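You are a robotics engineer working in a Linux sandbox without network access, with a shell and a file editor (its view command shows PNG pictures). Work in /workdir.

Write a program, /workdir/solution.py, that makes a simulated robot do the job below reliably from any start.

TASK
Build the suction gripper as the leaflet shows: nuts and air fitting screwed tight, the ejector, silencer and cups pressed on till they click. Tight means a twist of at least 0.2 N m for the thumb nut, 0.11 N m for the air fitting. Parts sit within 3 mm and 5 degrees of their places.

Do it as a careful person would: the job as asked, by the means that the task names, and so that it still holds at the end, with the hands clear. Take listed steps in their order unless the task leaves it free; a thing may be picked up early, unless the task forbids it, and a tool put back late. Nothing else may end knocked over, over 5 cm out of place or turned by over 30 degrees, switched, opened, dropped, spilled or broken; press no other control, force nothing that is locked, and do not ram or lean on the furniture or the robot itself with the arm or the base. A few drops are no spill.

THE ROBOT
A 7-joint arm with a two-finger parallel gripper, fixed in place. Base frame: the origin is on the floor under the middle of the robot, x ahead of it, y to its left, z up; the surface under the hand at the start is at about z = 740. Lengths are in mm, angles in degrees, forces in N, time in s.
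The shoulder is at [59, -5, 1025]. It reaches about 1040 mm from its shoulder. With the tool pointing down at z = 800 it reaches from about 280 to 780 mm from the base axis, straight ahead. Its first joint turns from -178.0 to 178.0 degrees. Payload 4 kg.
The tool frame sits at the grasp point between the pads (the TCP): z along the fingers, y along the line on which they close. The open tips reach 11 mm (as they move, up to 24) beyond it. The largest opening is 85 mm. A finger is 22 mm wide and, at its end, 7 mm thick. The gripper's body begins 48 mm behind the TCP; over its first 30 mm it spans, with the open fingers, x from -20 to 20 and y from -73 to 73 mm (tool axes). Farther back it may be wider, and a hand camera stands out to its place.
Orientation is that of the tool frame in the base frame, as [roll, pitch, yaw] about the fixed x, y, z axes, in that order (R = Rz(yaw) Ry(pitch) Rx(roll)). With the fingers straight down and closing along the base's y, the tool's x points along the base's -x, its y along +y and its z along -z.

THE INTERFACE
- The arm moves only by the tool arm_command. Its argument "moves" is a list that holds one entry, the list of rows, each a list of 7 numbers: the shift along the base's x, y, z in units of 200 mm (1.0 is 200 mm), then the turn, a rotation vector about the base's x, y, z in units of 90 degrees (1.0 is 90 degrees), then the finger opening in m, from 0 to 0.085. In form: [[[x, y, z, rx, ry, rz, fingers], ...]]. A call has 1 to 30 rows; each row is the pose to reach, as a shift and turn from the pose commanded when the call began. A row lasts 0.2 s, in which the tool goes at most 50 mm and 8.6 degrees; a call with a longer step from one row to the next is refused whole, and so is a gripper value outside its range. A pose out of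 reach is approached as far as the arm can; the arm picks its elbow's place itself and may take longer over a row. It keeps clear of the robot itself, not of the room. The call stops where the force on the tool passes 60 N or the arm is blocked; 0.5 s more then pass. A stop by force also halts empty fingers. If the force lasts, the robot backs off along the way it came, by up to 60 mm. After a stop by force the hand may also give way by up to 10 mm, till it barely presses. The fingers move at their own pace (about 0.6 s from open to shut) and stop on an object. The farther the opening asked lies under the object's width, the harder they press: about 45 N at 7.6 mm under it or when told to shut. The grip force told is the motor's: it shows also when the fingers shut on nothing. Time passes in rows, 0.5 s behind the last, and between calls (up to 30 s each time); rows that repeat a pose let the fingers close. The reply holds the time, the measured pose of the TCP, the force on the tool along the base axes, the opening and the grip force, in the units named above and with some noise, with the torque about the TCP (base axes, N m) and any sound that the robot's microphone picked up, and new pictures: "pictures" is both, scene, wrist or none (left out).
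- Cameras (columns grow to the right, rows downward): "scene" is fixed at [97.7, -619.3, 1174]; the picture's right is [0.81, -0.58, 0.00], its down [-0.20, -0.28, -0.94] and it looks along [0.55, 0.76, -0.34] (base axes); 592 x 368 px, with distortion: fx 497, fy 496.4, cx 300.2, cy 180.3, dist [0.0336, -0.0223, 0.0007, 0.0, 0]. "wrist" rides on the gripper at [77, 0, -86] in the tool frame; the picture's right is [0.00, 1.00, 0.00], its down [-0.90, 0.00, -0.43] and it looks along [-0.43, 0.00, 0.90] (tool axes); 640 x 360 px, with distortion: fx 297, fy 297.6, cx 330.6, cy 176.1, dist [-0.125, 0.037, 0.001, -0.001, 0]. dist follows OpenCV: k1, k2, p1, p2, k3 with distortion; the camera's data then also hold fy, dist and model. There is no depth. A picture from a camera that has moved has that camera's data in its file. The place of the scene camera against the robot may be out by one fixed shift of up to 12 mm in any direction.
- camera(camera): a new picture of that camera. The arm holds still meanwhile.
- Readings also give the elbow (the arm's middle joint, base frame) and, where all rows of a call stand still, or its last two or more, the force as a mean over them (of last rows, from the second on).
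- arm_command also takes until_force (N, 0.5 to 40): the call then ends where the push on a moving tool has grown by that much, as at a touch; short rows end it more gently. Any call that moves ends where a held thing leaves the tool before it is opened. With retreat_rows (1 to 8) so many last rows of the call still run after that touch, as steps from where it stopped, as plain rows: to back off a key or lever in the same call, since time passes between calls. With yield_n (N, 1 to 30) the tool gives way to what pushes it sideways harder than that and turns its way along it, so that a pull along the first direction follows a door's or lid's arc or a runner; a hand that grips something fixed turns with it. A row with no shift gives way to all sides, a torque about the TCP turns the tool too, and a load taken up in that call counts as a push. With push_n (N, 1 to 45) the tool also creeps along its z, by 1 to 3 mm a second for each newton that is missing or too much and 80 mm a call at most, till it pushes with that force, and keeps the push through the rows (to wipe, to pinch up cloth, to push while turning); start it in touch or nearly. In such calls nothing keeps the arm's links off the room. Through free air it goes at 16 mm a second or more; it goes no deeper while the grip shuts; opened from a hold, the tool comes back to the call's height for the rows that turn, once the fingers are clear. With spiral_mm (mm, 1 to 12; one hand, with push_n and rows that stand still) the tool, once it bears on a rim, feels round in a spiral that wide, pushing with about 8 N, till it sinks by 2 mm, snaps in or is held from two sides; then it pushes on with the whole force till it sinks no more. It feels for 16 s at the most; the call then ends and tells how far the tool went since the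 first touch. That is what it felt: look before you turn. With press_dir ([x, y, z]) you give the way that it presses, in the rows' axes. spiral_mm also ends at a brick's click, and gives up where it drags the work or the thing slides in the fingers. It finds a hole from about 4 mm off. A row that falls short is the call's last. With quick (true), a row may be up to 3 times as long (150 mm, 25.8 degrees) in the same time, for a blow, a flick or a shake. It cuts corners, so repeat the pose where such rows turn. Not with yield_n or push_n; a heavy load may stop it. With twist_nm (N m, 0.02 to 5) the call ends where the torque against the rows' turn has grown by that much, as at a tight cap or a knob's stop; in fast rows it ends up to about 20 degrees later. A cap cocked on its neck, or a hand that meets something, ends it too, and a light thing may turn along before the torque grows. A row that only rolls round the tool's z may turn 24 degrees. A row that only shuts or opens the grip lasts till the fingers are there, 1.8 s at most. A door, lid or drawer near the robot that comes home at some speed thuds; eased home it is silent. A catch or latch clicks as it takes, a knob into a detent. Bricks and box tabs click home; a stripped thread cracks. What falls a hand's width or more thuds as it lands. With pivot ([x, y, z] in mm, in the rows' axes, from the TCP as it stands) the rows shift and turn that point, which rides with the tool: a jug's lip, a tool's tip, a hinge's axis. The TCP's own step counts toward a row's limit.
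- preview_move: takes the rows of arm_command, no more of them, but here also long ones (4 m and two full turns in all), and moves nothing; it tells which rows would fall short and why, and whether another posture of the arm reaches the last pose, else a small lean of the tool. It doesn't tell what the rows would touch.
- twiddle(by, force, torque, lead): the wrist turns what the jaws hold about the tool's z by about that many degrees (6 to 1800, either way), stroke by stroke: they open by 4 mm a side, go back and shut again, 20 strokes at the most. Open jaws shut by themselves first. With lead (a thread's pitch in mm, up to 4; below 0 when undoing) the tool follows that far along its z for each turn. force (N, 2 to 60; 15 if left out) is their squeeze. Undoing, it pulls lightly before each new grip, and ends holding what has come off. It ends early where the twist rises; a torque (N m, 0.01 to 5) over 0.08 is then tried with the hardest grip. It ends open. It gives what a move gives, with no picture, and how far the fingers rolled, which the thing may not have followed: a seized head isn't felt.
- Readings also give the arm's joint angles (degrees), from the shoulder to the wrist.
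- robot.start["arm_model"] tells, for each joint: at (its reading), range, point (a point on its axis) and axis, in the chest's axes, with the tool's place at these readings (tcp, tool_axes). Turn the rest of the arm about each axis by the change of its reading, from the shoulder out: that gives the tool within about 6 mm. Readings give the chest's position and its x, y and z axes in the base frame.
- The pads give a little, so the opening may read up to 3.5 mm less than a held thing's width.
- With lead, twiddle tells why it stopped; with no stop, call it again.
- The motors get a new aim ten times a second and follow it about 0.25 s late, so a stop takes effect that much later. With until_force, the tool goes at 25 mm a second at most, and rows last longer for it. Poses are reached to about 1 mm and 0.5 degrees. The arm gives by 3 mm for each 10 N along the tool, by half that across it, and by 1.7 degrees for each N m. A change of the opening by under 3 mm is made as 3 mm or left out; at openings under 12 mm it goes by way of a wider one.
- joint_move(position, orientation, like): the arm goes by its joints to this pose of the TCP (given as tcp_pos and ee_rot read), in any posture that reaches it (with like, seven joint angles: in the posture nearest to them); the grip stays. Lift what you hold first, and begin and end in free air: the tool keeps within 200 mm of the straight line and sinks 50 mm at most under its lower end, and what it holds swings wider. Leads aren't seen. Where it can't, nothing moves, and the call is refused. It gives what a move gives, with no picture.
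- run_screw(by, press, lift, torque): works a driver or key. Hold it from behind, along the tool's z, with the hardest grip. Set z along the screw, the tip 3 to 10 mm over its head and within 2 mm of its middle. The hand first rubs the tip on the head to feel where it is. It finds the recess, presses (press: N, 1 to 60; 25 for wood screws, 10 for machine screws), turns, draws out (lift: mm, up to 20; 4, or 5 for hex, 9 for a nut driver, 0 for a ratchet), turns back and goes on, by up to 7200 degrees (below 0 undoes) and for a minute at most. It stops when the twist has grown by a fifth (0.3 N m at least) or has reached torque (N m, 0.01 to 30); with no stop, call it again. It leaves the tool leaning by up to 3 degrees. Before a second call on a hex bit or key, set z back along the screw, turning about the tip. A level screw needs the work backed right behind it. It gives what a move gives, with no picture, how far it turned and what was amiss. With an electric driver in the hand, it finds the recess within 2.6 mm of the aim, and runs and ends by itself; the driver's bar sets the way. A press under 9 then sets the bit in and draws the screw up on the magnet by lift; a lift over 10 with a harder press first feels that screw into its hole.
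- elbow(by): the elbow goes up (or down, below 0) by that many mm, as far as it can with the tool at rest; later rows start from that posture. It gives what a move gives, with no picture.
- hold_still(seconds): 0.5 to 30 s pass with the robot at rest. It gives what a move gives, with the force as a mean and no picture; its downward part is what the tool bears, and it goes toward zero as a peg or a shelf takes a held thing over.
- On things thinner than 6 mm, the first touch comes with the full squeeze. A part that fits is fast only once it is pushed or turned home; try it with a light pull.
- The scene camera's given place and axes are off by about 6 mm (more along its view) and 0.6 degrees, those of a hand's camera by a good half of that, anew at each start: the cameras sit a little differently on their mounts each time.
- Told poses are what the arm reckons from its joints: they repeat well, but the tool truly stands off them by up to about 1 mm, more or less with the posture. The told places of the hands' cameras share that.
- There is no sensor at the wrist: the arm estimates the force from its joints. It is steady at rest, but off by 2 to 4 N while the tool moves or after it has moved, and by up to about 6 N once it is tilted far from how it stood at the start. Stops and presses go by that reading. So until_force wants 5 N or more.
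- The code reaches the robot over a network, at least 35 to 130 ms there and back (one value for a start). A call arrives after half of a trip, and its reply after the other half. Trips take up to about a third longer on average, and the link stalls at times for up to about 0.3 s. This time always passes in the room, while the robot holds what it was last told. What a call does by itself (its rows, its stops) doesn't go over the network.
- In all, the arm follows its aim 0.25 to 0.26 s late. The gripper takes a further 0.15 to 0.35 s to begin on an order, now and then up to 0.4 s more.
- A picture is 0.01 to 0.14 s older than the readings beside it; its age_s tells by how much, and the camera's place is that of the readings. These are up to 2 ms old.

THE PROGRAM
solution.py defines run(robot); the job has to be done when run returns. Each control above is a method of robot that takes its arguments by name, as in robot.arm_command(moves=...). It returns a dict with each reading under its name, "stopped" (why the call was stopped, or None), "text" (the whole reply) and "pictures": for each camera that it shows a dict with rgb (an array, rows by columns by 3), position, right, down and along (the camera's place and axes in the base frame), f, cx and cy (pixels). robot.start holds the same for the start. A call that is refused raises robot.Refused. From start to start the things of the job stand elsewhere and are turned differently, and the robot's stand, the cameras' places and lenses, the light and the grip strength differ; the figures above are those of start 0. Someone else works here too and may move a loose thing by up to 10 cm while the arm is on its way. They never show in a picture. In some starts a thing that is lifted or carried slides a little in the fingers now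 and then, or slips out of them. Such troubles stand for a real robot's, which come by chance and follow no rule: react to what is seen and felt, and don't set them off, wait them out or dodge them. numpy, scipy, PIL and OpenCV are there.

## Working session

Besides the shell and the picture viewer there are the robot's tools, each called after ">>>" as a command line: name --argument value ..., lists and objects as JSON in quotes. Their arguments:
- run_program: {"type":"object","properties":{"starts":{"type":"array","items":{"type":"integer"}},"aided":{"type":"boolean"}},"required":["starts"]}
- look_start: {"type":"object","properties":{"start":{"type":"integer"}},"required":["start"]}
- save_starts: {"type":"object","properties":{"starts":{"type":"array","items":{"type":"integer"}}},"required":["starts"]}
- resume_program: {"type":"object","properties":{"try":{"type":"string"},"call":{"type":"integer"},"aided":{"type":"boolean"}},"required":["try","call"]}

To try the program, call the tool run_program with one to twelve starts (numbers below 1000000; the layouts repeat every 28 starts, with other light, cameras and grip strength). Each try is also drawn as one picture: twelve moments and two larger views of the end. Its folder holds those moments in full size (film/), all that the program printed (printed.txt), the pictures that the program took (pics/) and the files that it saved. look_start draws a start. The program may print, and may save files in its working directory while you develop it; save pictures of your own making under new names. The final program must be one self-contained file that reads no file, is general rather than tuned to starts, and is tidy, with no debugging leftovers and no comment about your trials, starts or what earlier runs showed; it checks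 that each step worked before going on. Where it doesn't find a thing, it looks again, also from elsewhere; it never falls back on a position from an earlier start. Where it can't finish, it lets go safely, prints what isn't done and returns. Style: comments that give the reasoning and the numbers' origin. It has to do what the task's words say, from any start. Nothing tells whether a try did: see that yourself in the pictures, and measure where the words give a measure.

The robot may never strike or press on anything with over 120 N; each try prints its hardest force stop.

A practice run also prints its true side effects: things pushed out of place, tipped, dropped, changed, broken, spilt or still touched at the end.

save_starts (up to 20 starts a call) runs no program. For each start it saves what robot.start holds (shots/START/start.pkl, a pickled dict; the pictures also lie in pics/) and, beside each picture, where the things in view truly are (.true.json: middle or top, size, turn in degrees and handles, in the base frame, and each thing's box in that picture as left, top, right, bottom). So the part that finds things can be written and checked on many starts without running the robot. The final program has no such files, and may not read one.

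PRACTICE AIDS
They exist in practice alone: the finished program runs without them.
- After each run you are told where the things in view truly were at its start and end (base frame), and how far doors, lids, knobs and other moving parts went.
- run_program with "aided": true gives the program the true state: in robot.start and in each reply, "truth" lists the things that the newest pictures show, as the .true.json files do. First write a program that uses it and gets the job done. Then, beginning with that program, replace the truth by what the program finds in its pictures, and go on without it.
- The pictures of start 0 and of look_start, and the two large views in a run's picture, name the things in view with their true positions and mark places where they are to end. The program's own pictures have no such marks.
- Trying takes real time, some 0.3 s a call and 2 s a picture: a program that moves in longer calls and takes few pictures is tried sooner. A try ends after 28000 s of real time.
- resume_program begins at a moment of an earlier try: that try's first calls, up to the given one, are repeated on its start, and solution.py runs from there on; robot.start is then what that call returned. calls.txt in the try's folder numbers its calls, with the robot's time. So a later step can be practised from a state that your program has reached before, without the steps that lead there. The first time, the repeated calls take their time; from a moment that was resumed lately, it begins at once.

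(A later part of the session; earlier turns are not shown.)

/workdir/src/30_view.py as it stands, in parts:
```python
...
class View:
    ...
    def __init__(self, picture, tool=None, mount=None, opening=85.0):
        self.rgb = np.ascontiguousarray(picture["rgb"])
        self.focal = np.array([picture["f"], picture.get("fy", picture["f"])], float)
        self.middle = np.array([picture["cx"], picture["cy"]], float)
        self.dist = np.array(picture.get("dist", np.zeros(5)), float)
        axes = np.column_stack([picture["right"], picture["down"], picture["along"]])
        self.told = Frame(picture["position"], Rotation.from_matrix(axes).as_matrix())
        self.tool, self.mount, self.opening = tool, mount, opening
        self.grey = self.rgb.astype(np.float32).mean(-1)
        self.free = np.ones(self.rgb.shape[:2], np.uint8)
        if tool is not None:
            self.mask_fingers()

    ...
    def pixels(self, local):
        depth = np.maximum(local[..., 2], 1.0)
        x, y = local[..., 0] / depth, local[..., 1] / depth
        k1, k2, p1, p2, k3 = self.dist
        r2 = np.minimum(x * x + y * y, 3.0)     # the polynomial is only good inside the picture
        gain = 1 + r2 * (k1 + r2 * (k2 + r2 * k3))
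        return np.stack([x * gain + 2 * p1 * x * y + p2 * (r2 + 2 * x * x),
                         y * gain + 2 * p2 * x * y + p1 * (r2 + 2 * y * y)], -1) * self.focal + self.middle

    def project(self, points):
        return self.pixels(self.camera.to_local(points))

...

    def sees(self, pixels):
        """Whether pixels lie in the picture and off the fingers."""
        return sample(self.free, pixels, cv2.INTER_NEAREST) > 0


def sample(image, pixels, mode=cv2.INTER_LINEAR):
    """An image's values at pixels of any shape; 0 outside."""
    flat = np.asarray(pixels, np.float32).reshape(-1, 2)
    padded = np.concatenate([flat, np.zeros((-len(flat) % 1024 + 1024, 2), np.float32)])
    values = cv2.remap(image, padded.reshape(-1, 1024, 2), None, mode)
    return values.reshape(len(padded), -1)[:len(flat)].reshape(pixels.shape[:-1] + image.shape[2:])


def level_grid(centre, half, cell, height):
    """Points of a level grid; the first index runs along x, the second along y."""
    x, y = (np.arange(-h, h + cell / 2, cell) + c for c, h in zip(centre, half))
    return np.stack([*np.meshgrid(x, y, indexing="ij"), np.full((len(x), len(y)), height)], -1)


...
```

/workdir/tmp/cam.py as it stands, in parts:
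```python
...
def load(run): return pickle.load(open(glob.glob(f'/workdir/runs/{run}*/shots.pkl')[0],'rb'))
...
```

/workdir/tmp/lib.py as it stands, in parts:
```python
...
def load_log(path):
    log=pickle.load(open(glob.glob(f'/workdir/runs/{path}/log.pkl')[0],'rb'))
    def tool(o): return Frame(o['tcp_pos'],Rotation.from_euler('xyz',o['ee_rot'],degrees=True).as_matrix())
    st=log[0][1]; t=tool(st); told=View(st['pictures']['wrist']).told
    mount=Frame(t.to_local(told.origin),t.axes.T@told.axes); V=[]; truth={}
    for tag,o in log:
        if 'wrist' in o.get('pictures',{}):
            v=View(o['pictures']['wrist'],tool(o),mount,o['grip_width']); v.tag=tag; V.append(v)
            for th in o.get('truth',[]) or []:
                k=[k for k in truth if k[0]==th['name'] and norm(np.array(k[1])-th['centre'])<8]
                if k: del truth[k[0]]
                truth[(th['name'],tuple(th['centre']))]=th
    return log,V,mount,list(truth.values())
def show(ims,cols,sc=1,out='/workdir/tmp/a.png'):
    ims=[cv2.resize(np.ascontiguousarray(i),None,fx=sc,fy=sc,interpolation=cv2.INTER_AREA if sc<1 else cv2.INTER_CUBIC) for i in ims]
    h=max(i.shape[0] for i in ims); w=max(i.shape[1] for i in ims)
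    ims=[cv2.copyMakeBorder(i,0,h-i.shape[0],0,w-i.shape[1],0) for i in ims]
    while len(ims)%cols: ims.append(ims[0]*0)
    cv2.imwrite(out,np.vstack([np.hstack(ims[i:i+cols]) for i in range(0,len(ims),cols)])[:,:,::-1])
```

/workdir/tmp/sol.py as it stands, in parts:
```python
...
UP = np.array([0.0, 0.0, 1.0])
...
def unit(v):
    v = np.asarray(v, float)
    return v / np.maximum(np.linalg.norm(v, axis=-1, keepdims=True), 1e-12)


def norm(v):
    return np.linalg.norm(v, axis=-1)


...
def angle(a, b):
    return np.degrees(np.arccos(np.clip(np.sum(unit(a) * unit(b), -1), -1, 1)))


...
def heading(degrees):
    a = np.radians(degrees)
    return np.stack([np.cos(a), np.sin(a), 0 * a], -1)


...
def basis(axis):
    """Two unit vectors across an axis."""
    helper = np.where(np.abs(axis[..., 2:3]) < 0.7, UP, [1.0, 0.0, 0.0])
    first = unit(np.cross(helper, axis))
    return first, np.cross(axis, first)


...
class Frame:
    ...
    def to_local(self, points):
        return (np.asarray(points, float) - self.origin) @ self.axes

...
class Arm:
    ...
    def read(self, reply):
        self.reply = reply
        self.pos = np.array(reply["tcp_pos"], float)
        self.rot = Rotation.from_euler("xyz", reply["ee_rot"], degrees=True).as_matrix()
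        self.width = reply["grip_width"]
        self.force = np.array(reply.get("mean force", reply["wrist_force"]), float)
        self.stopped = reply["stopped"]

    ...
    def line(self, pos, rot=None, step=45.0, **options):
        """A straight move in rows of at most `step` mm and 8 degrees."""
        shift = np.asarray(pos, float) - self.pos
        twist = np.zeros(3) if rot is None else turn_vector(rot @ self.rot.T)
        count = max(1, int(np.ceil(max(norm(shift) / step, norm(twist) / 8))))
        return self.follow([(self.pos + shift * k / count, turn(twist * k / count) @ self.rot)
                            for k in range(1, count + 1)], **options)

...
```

View /workdir/tmp/a.png

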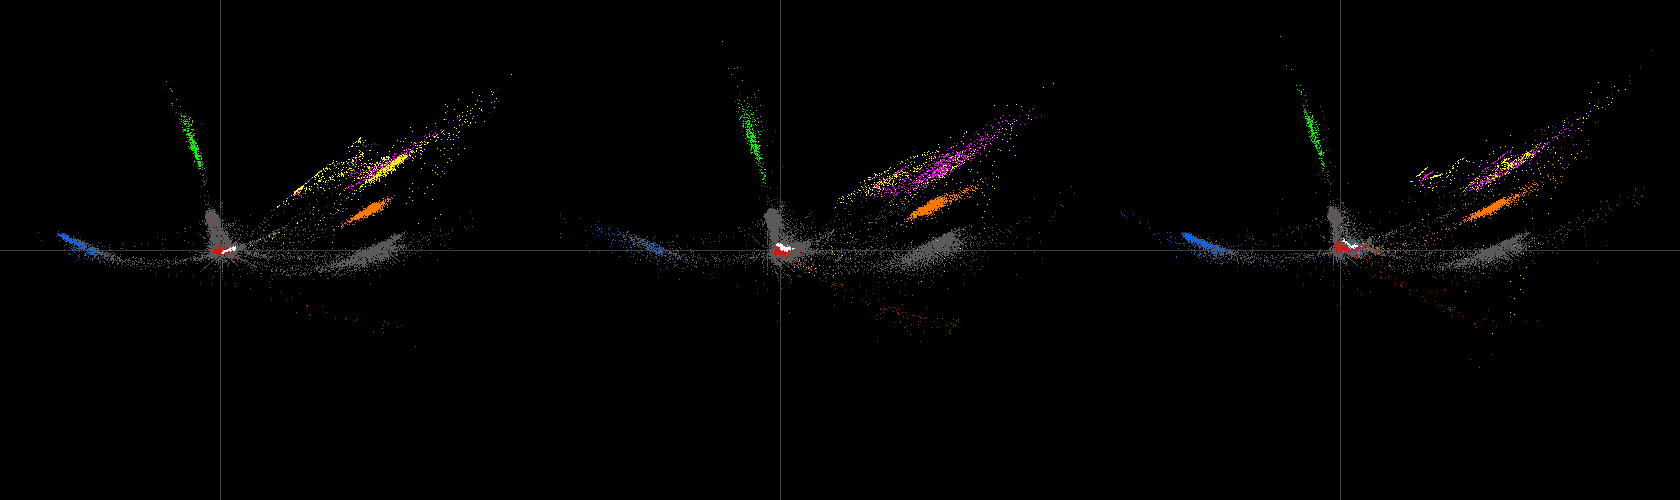

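```bash
cd /workdir && cat > src/50_part.py <<'EOF'


# ---------------------------------------------------------------- the small parts

# How a contour shows in a picture.
BY_COLOUR, BY_CONTRAST, DARK_INSIDE = 0, 1, 2


class Kind:
    """A turned part. `profile` lists (height, radius) from the end that goes down; `coloured` is
    the range of heights that has the colour, the rest being steel; `holes` are (height, radius)."""

    def __init__(self, name, count, colour, profile, coloured=(-1, 99), holes=(), either_end=False):
        self.name, self.count, self.colour, self.either_end = name, count, colour, either_end
        heights, self.radii = np.array(profile, float).T
        self.length, self.radius = heights[-1], self.radii.max()
        self.heights = heights + 1e-3 * np.arange(len(heights))
        self.coloured, self.holes = coloured, holes
        self.mark = (max(coloured[0], 0) + min(coloured[1], self.length)) / 2
        self.contours = None

    def radius_at(self, height):
        return np.interp(height, self.heights, self.radii, left=0, right=0)

    def first_hit(self, points, eye):
        """For rays from the eye through the points: whether they meet the part, how far beyond
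        the points, and whether that spot is coloured."""
        beyond = np.arange(-self.length - self.radius, self.length + self.radius, 0.5)
        path = points[:, None] + unit(points - eye)[:, None] * beyond[:, None]
        inside = np.hypot(path[..., 0], path[..., 1]) < self.radius_at(path[..., 2])
        first, hit = inside.argmax(1), inside.any(1)
        height = path[np.arange(len(points)), first, 2]
        return hit, np.where(hit, beyond[first], np.inf), hit & (height > self.coloured[0]) & (height < self.coloured[1])

    def contour(self, slant):
        """72 points of the contours seen from 190 mm at `slant` degrees off the axis (towards +y):
        place, outward normal, how the contour shows, and the length that each point stands for."""
        eye = np.array([0, 190 * np.sin(np.radians(slant)), 190 * np.cos(np.radians(slant)) + self.length / 2])
        points, tangents, holes = [], [], []
        for index, (height, radius) in enumerate([*zip(self.heights, self.radii), *self.holes]):
            for way in heading(np.linspace(0, 360, int(4.2 * radius), endpoint=False)):
                points.append(radius * way + height * UP)
                tangents.append(np.cross(way, UP))
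                holes.append(index >= len(self.heights))
        for height in np.arange(0.75, self.length, 1.5):
            for side in (-1, 1):
                points.append([side * self.radius_at(height), 0, height])
                tangents.append([side * (self.radius_at(height + 0.2) - self.radius_at(height - 0.2)), 0, 0.4])
                holes.append(False)
        points, holes = np.array(points), np.array(holes)
        normals = np.cross(unit(tangents), unit(points - eye))
        lengths = 1.5 * norm(normals)
        normals = unit(normals)
        normals[holes] *= np.sign(np.sum(normals * points * [1, 1, 0], -1))[holes, None]
        hit_in, depth_in, colour_in = self.first_hit(points - 0.4 * normals, eye)
        hit_out, depth_out, colour_out = self.first_hit(points + 0.4 * normals, eye)
        normals[~holes & np.where(colour_in != colour_out, colour_out, hit_out & ~hit_in)] *= -1
        outer = (hit_in != hit_out) | (colour_in != colour_out)
        in_front = np.minimum(depth_in, depth_out) > -1.5
        corner = in_front & hit_in & hit_out & (np.abs(points[:, 1]) > 0.01) & (np.minimum(depth_in, depth_out) < 1.5)
        shows = np.where(holes, DARK_INSIDE, np.where(colour_in != colour_out, BY_COLOUR, BY_CONTRAST))
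        lengths *= np.where(holes, 2.0 * corner, np.where(outer, 1.0, 0.4 * corner))
        picks = np.searchsorted(np.cumsum(lengths), (np.arange(72) + 0.5) / 72 * lengths.sum())
        return points[picks] - self.length / 2 * UP, normals[picks], shows[picks], lengths.sum() / 72

    def evidence(self, view, centres, axes, width):
        """How well a view bears out each of many poses, probing `width` mm to both sides of the
        contours: the sum over the contour's length, and the length that was in sight."""
        if self.contours is None:
            self.contours = [np.array(c, np.float32) for c in zip(*map(self.contour, range(0, 181, 10)))]
        camera = view.camera
        centres, axes = camera.to_local(centres), axes @ camera.axes
        across = unit(np.cross(axes, centres) + 1e-6)
        frames = np.stack([across, np.cross(axes, across), axes], 1).astype(np.float32)
        points, normals, shows, length = (c[np.round(angle(axes, -centres) / 10).astype(int)] for c in self.contours)
        points, normals = points @ frames + centres[:, None].astype(np.float32), width * normals @ frames
        maps = view.maps(self.colour)
        inner, outer = sample(maps, view.pixels(points - normals)), sample(maps, view.pixels(points + normals))
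        colour, shade, bench = np.moveaxis(inner - outer, -1, 0)[:3]
        contrast = np.hypot(shade, bench)
        value = np.where(shows == BY_COLOUR, colour, np.where(shows == DARK_INSIDE, np.tanh(-shade / 2), np.tanh(contrast)))
        seen = inner[..., 3] * outer[..., 3]
        return length * np.sum(seen * (value - 0.2), 1), length * seen.sum(1)


FILTER = Kind("filter", 4, "bronze", [(0, 8), (14, 8)], either_end=True)
STEM = Kind("stem", 4, "gold", [(0, 8.5), (9, 8.5), (9, 11.8), (12, 11.8), (12, 6.2), (47, 6.2), (49, 4), (58, 4)],
            coloured=(49, 99))
NUT = Kind("thumb nut", 2, "gold", [(0, 13.5), (14, 13.5)], holes=[(0, 4), (14, 4)], either_end=True)
FITTING = Kind("air fitting", 1, "red", [(0, 6), (7, 6), (7, 10.7), (28, 10.7), (28, 9), (32, 9)], coloured=(28.2, 99))
EJECTOR = Kind("ejector", 1, "green", [(0, 9), (22, 9), (22, 10.8), (47, 10.8), (47, 6), (55, 6)])
SILENCER = Kind("silencer", 1, "white", [(0, 11.5), (27, 11.5), (30, 9)], holes=[(0, 6.5)])
CUP = Kind("cup", 4, "blue", [(0, 8.8), (9, 8.8), (11.5, 13.3), (14.5, 13.3), (16.7, 10), (19, 14.4), (22, 14.4),
                              (24, 10.5), (30, 16)])
KINDS = [CUP, EJECTOR, NUT, FILTER, FITTING, STEM, SILENCER]


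class Part:
    """A part's middle and its axis, which points to the end that is to go up."""

    def __init__(self, kind, centre, axis, score=0.0):
        self.kind, self.centre, self.axis, self.score = kind, np.array(centre, float), unit(axis), score

    def at(self, height):
        return self.centre + np.multiply.outer(height - self.kind.length / 2, self.axis)

    def surface(self, spacing=2.0):
        heights = np.union1d(np.arange(0, self.kind.length, spacing), self.kind.heights)
        first, second = basis(self.axis)
        ring = heading(np.arange(0, 360, 5 * spacing)) @ np.array([first, second, self.axis])
        return (self.at(heights)[:, None] + self.kind.radius_at(heights)[:, None, None] * ring).reshape(-1, 3)


def scores(kind, views, centres, axes, width):
    return sum(kind.evidence(view, centres, axes, width)[0] for view in views)


def climb(kind, views, centres, axes, stages, freedom=(1, 1, 1), turning=1.0):
    """Improves several poses side by side. At each stage (probe width, scatter in mm) it scatters
    trial poses round each and moves it to the mean of the best ones."""
    chance = np.random.default_rng(0)
    for width, scatter in stages:
        shifts, swings = chance.normal(0, scatter, (2, 1, 20, 3))
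        shifts, swings = np.hstack([shifts, -shifts]), np.hstack([swings, -swings])
        trial_centres = centres[:, None] + shifts * freedom
        trial_axes = unit(axes[:, None] + swings * turning / np.hypot(kind.length / 2.5, kind.radius / 2))
        value = scores(kind, views, trial_centres.reshape(-1, 3), trial_axes.reshape(-1, 3), width)
        best = np.argsort(-value.reshape(len(centres), -1))[:, :7, None]
        centres = np.take_along_axis(trial_centres, best, 1).mean(1)
        axes = unit(np.take_along_axis(trial_axes, best, 1).mean(1))
    return centres, axes


COARSE = [(3, 2), (3, 2), (2.5, 1.5), (2, 1.5), (2, 1), (1.5, 1), (1.5, 0.8), (1, 0.7)]
FINE = [(1, 0.7), (1, 0.5), (1, 0.5), (0.8, 0.4), (0.8, 0.4), (0.8, 0.3), (0.8, 0.25), (0.8, 0.2)]


def judged(kind, views, centre, axis):
    """A part with its score: the mean evidence per length of contour, 1 at best."""
    total, length = np.sum([kind.evidence(view, centre[None], axis[None], 1.0) for view in views], 0)[:, 0]
    return Part(kind, centre, axis * (np.sign(axis[2]) if kind.either_end else 1), total / (length + 20) / 0.8)


def fit_part(kind, views, mark):
    """Fits a part, lying any way, whose coloured stretch is near `mark`."""
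    index = np.arange(400)
    rise = (2 * index + 1) / 400 - 1
    axes = heading(137.508 * index) * np.sqrt(1 - rise ** 2)[:, None] + rise[:, None] * UP   # an even spiral
    if kind.either_end:
        axes = axes[rise > 0]
    centres = mark - (kind.mark - kind.length / 2) * axes
    value = scores(kind, views, centres, axes, 3.0) - 1e4 * (centres[:, 2] < 742)
    seeds = []
    for _ in range(6):
        seeds.append(value.argmax())
        value[angle(axes, axes[seeds[-1]]) < 35] = -np.inf
    centres, axes = climb(kind, views, centres[seeds], axes[seeds], COARSE)
    best = scores(kind, views, centres, axes, 1.0).argmax()
    # Ends that look alike are told apart only in the fine fit, so it tries both ways round.
    centres, axes = climb(kind, views, centres[[best, best]], axes[best] * [[1], [-1]], FINE)
    best = scores(kind, views, centres, axes, 1.0).argmax()
    return judged(kind, views, centres[best], axes[best])
EOF
python3 - <<'EOF'
s=open('/workdir/src/30_view.py').read()
s=s.replace('''        self.free = np.ones(self.rgb.shape[:2], np.uint8)
''','''        self.free = np.ones(self.rgb.shape[:2], np.uint8)
        self.neutral, self.known_maps = np.ones(3, np.float32), {}
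''')
s=s.replace('''    def sees(self, pixels):''','''    def colour(self, name):
        """How surely each pixel has a colour, from 0 to 1. With the grey board as neutral, warmth
        is log(red / blue) and green is the log of green over the other two. The cups have a warmth
        of -1.2; the bench a green of 0.17, the ejector 0.55. The warm things differ in green over
        warmth: brass 0.3, bronze 0.16, orange cloth 0, the fitting's red ring -0.28."""
        r, g, b = np.moveaxis(np.log((cv2.GaussianBlur(self.rgb.astype(np.float32), (0, 0), 0.6) + 8) / self.neutral), -1, 0)
        warmth, green = r - b, g - (r + b) / 2
        warm = ramp(warmth, 0.2, 0.95)
        hue = cv2.blur(green * warm ** 3, (5, 5)) / (cv2.blur(warmth * warm ** 3, (5, 5)) + 1e-3)
        if name == "white":
            around = cv2.medianBlur(cv2.resize(self.grey, None, fx=0.25, fy=0.25).astype(np.uint8), 31)
            bright = (self.grey + 8) / (cv2.resize(around, self.grey.shape[::-1]) + 8.0)
            return ramp(bright.astype(np.float32), 1.0, 1.45) * ramp(np.hypot(warmth - 0.1, 3 * green), 0.5, 0.25)
        return {"blue": lambda: ramp(-warmth, 0.15, 0.95),
                "green": lambda: ramp(green, 0.2, 0.45) * ramp(warmth, 0.3, 0.1),
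                "bench": lambda: ramp(green, 0.04, 0.13) * ramp(np.abs(warmth), 0.45, 0.3) * ramp(green, 0.42, 0.32),
                "gold": lambda: warm * ramp(hue, 0.19, 0.25),
                "bronze": lambda: warm * ramp(hue, 0.05, 0.11) * ramp(hue, 0.28, 0.22),
                "red": lambda: warm * ramp(hue, -0.08, -0.17)}[name]()

    def maps(self, name):
        """What the contours of a part are matched with: its colour, the brightness in steps of
        30 %, the bench's colour, and the mask of the pixels in sight."""
        if name not in self.known_maps:
            shade = np.log(cv2.GaussianBlur(self.grey, (0, 0), 0.6) + 15) / 0.3
            self.known_maps = {name: np.dstack([self.colour(name), shade, self.colour("bench"), self.free]).astype(np.float32)}
        return self.known_maps[name]

    def sees(self, pixels):''')
s=s.replace('''def sample(image''','''def ramp(values, zero, one):
    return np.clip((values - zero) / (one - zero), 0, 1)


def sample(image''')
s=s.replace("k1, k2, p1, p2, k3 = self.dist\n","k1, k2, p1, p2, k3 = self.dist.tolist()\n")
open('/workdir/src/30_view.py','w').write(s)
EOF
cat >> tmp/lib.py <<'EOF'
KN={'bronze filter':'FILTER','cup stem':'STEM','thumb nut':'NUT','air fitting':'FITTING','ejector cartridge':'EJECTOR','silencer':'SILENCER','suction cup':'CUP'}
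def kind_of(t): return globals().get(KN.get(t['name'],''))
def crop(v,part,size=200,half=40,txt='',maps=False):
    c=part.centre; p=v.project(c); s=size/2/(297/v.camera.to_local(c)[2]*half)
    A=np.array([[s,0,size/2-p[0]*s],[0,s,size/2-p[1]*s]])
    im=cv2.warpAffine(v.rgb if not maps else np.dstack([(v.maps(part.kind.colour)[...,0]*255).astype('u1')]*3),A,(size,size),flags=cv2.INTER_CUBIC)
    k=part.kind; k.evidence(v,c[None],part.axis[None],1)
    cam=v.camera; cl=cam.to_local(c); a=part.axis@cam.axes; ac=unit(np.cross(a,cl)); F=np.stack([ac,np.cross(a,ac),a]); i=int(round(angle(a,-cl)/10))
    for q,sh in zip(v.pixels(k.contours[0][i]@F+cl),k.contours[2][i]):
        cv2.circle(im,tuple(np.round((A@[*q,1])*4).astype(int)),4,[(255,0,255),(255,0,0),(0,255,255)][int(sh)],-1,cv2.LINE_AA,2)
    cv2.putText(im,txt,(2,12),0,0.42,(255,255,0)); return im
EOF
cat > tmp/p1.py <<'EOF'
from lib import *
import time
ims=[]; rng=np.random.default_rng(1)
for run in ('008_start9','008_start15','008_start6'):
    log,V,mount,truth=load_log(run); V0,m0,M,_=pickle.load(open(f'cal_{run}.pkl','rb')); mount.origin,mount.axes=m0.origin,m0.axes
    cen={'9':(558,130),'15':(658,130),'6':(558,80)}[run[9:]]; g=level_grid(cen,(150,295),6,750)
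    W=np.median([np.median(sample(v.rgb,v.project(g))[v.sees(v.project(g))],0) for v in V[1:]],0)+8
    for v in V: v.neutral=W.astype('f4')
    for t in truth:
        k=kind_of(t)
        if k is None: continue
        c=np.array(t['centre'],float)
        vs=[v for v in V[1:] if v.sees(v.project(c+np.array([[0,0,0],[15,0,0],[-15,0,0],[0,15,0],[0,-15,0]]))).all()]
        vs.sort(key=lambda v:norm(v.camera.origin-c)); vs=vs[:4]
        mark=c
        if k in (STEM,FITTING):
            G=c+np.stack(np.meshgrid(*[np.arange(-30,31,2.)]*3),-1).reshape(-1,3); G=G[abs(norm(G-c)-(k.mark-k.length/2))<4]
            s=sum(sample(cv2.blur(v.colour(k.colour),(7,7)),v.project(G)) for v in vs); mark=G[s.argmax()]
        t0=time.time(); p=fit_part(k,vs,mark+rng.normal(0,1.5,3)); tilt=angle(p.axis,UP)
        e=p.centre-c; bad=norm(e)>2.5 or min(abs(tilt-t['tilt']),abs(180-tilt-t['tilt']) if k.either_end else 999)>8
        print(run[4:],k.name,len(vs),e.round(1),round(tilt),t['tilt'],round(p.score,2),round(time.time()-t0,1),'BAD'*int(bad))
        if bad or (run=='008_start9' and k not in [i[0] for i in ims]): ims+= [(k,crop(v,p,txt=f'{run[9:]} {k.name} {tilt:.0f}/{t["tilt"]}',maps=m)) for v,m in ((vs[0],0),(vs[1],0),(vs[0],1))]
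show([i[1] for i in ims],9,0.9)
EOF
cd tmp; python3 p1.py
```

```text
start9 filter 4 [-0.1 -0.1 -0.8] 9 0 0.46 0.2 BAD
start9 stem 4 [-0.3  0.3  0.7] 0 0 0.62 0.4 
start9 filter 3 [-0.3  1.1  0.1] 13 0 0.4 0.1 BAD
start9 stem 4 [-0.6 -0.8 -1.3] 96 99 0.39 0.2 
start9 filter 4 [ 0.5 -0.2 -1. ] 13 0 0.43 0.1 BAD
start9 stem 4 [-1.  -2.5  2.7] 56 45 0.54 0.2 BAD
start9 filter 4 [-0.3  1.9 -1.7] 22 0 0.34 0.2 BAD
start9 stem 3 [-0.2  0.2  0.6] 0 0 0.64 0.1 
start9 thumb nut 4 [-0.5  0.5  0.7] 5 0 0.59 0.2 
start9 thumb nut 4 [-0.1 -0.   1.1] 6 0 0.52 0.2 
start9 air fitting 3 [-0.6  0.1  0.4] 92 90 0.41 0.3 
start9 ejector 4 [-0.6  0.6 -0. ] 94 90 0.46 0.4 
start9 silencer 4 [0.1 0.4 0.7] 90 90 0.43 0.4 
start9 cup 4 [0.1 0.  0.3] 2 0 0.5 0.5 
start15 filter 4 [-0.4  1.5 -0.7] 9 0 0.52 0.2 BAD
start15 stem 2 [ -1.   17.1 -27.4] 1 0 0.34 0.1 BAD
start15 filter 4 [-0.4  1.8 -1.4] 13 0 0.54 0.1 BAD
start15 stem 4 [-0.4  0.5  0.6] 0 0 0.72 0.2 
start15 filter 4 [-0.4  2.  -1.5] 10 0 0.48 0.1 BAD
start15 stem 3 [-0.5  1.   0.1] 0 0 0.7 0.1 
start15 filter 2 [-1.1 -0.3 -0.2] 80 90 0.47 0.1 BAD
start15 stem 3 [-0.7  0.2  1.1] 1 0 0.66 0.1 
start15 thumb nut 4 [-0.8  0.8  0.3] 1 0 0.53 0.1 
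start15 thumb nut 4 [-0.7  0.7 -0.4] 1 0 0.58 0.1 
start15 air fitting 4 [0.1 1.7 0.5] 95 90 0.44 0.2 
start15 ejector 4 [ 0.1 -0.2  0.3] 102 101 0.56 0.2 
start15 silencer 4 [ 0.5  0.1 -0.3] 89 90 0.43 0.2 
start15 cup 2 [ 0.3  0.5 -0.7] 179 180 0.59 0.1 
start6 filter 4 [0.4 1.4 0.8] 9 0 0.47 0.2 BAD
start6 stem 2 [ 1.9  1.5 -2.6] 96 99 0.44 0.1 BAD
start6 filter 4 [ 0.7  0.6 -0. ] 7 0 0.61 0.2 
start6 stem 4 [0.5 0.4 0.9] 1 0 0.75 0.2 
start6 filter 4 [ 0.3  0.8 -0.2] 6 0 0.49 0.2 
start6 stem 3 [ 1.2  1.  -2. ] 81 86 0.51 0.1 BAD
start6 filter 4 [ 0.3  1.2 -0.5] 5 0 0.48 0.1 
start6 stem 3 [0.1 0.6 2.2] 0 0 0.62 0.1 
start6 thumb nut 3 [-0.6 -0.1  3. ] 9 20 0.54 0.1 BAD
start6 thumb nut 4 [0.6 1.2 0.9] 3 0 0.64 0.1 
start6 air fitting 4 [-0.2  0.3  0.5] 89 90 0.52 0.2 
start6 ejector 4 [0.1 0.1 0.2] 94 90 0.62 0.2 
start6 silencer 4 [-0.1 -0.4  1.4] 91 90 0.54 0.2 
start6 cup 4 [0.2 0.5 0.7] 0 0 0.65 0.2 
```

View /workdir/tmp/a.png

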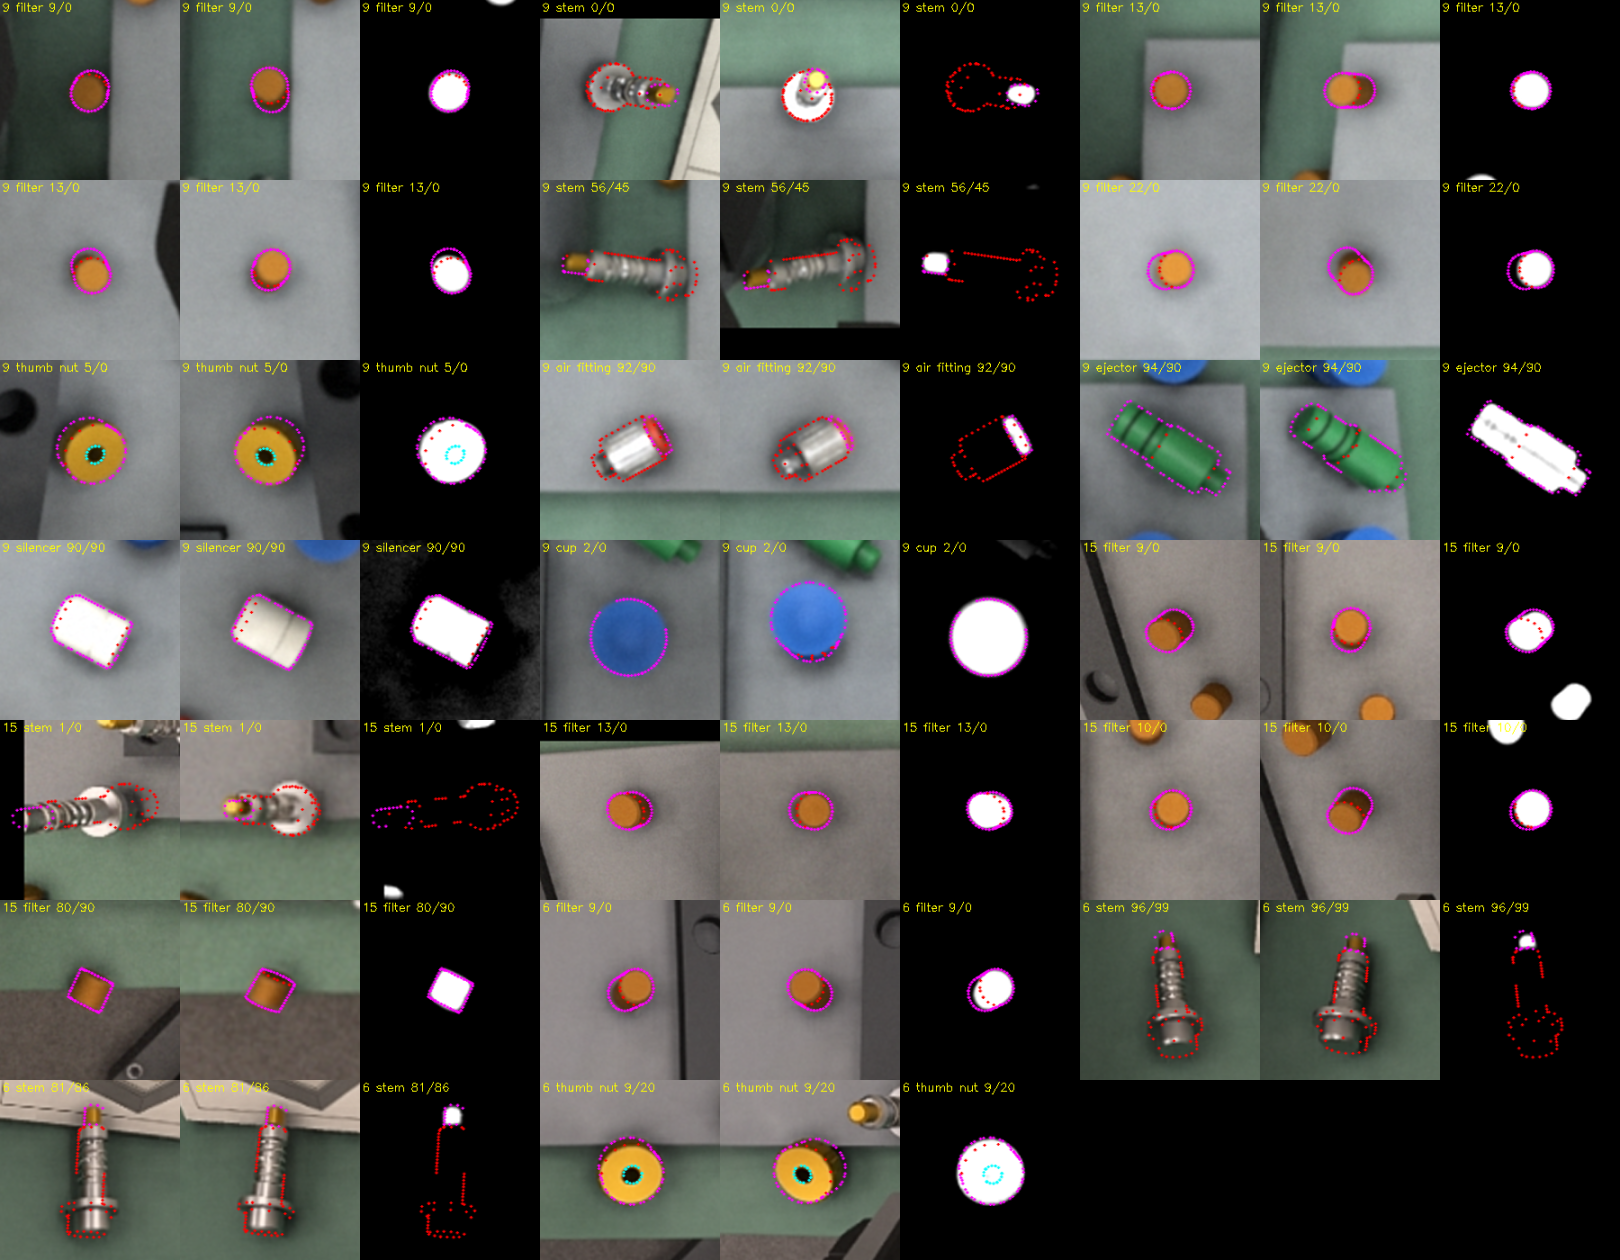

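```bash
cd /workdir && python3 - <<'EOF'
s=open('/workdir/src/50_part.py').read()
s=s.replace('''        for height in np.arange(0.75, self.length, 1.5):
            for side in (-1, 1):
''','''        for side in (-1, 1):
            for height in np.arange(0.75, self.length, 1.5):
''')
open('/workdir/src/50_part.py','w').write(s)
EOF
cat >> tmp/lib.py <<'EOF'
def load_cal(run):
    log,V,mount,truth=load_log(run); V0,m0,M,_=pickle.load(open(f'/workdir/tmp/cal_{run}.pkl','rb')); mount.origin,mount.axes=m0.origin,m0.axes
    cen={'9':(558,130),'15':(658,130),'6':(558,80)}[run[9:]]; g=level_grid(cen,(150,295),6,750)
    W=np.median([np.median(sample(v.rgb,v.project(g))[v.sees(v.project(g))],0) for v in V[1:]],0)+8
    for v in V: v.neutral=W.astype('f4')
    return V,M,truth,cen
def ortho(V,g):
    best=np.full(g.shape[:2],-9.); im=np.zeros(g.shape[:2]+(3,),'u1')
    for v in V:
        px=v.project(g); w=np.where(v.sees(px),-norm(v.camera.origin-g)/1000,-9); m=w>best; im[m]=sample(v.rgb,px)[m]; best=np.maximum(best,w)
    return np.ascontiguousarray(im[::-1,::-1])
EOF
cat > tmp/o1.py <<'EOF'
from lib import *
ims=[]
for run in ('008_start9','008_start6'):
    V,M,truth,cen=load_cal(run)
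    im=ortho(V[2:14],level_grid(cen,(200,280),0.7,760))
    for a in range(-200,201,50): cv2.line(im,(0,int((200-a)/.7)),(12,int((200-a)/.7)),(255,255,0)); cv2.putText(im,str(a),(14,int((200-a)/.7)),0,.4,(255,255,0))
    ims.append(im)
for run in ('008_start15','008_start6'):
    V,M,truth,cen=load_cal(run); ims.append(cv2.resize(V[0].rgb if 0 else pickle.load(open(f'/workdir/runs/{run}/log.pkl','rb'))[0][1]['pictures']['scene']['rgb'],None,fx=1.35,fy=1.35))
show(ims,2)
EOF
cd tmp; python3 o1.py
```

```text
(no output)
```

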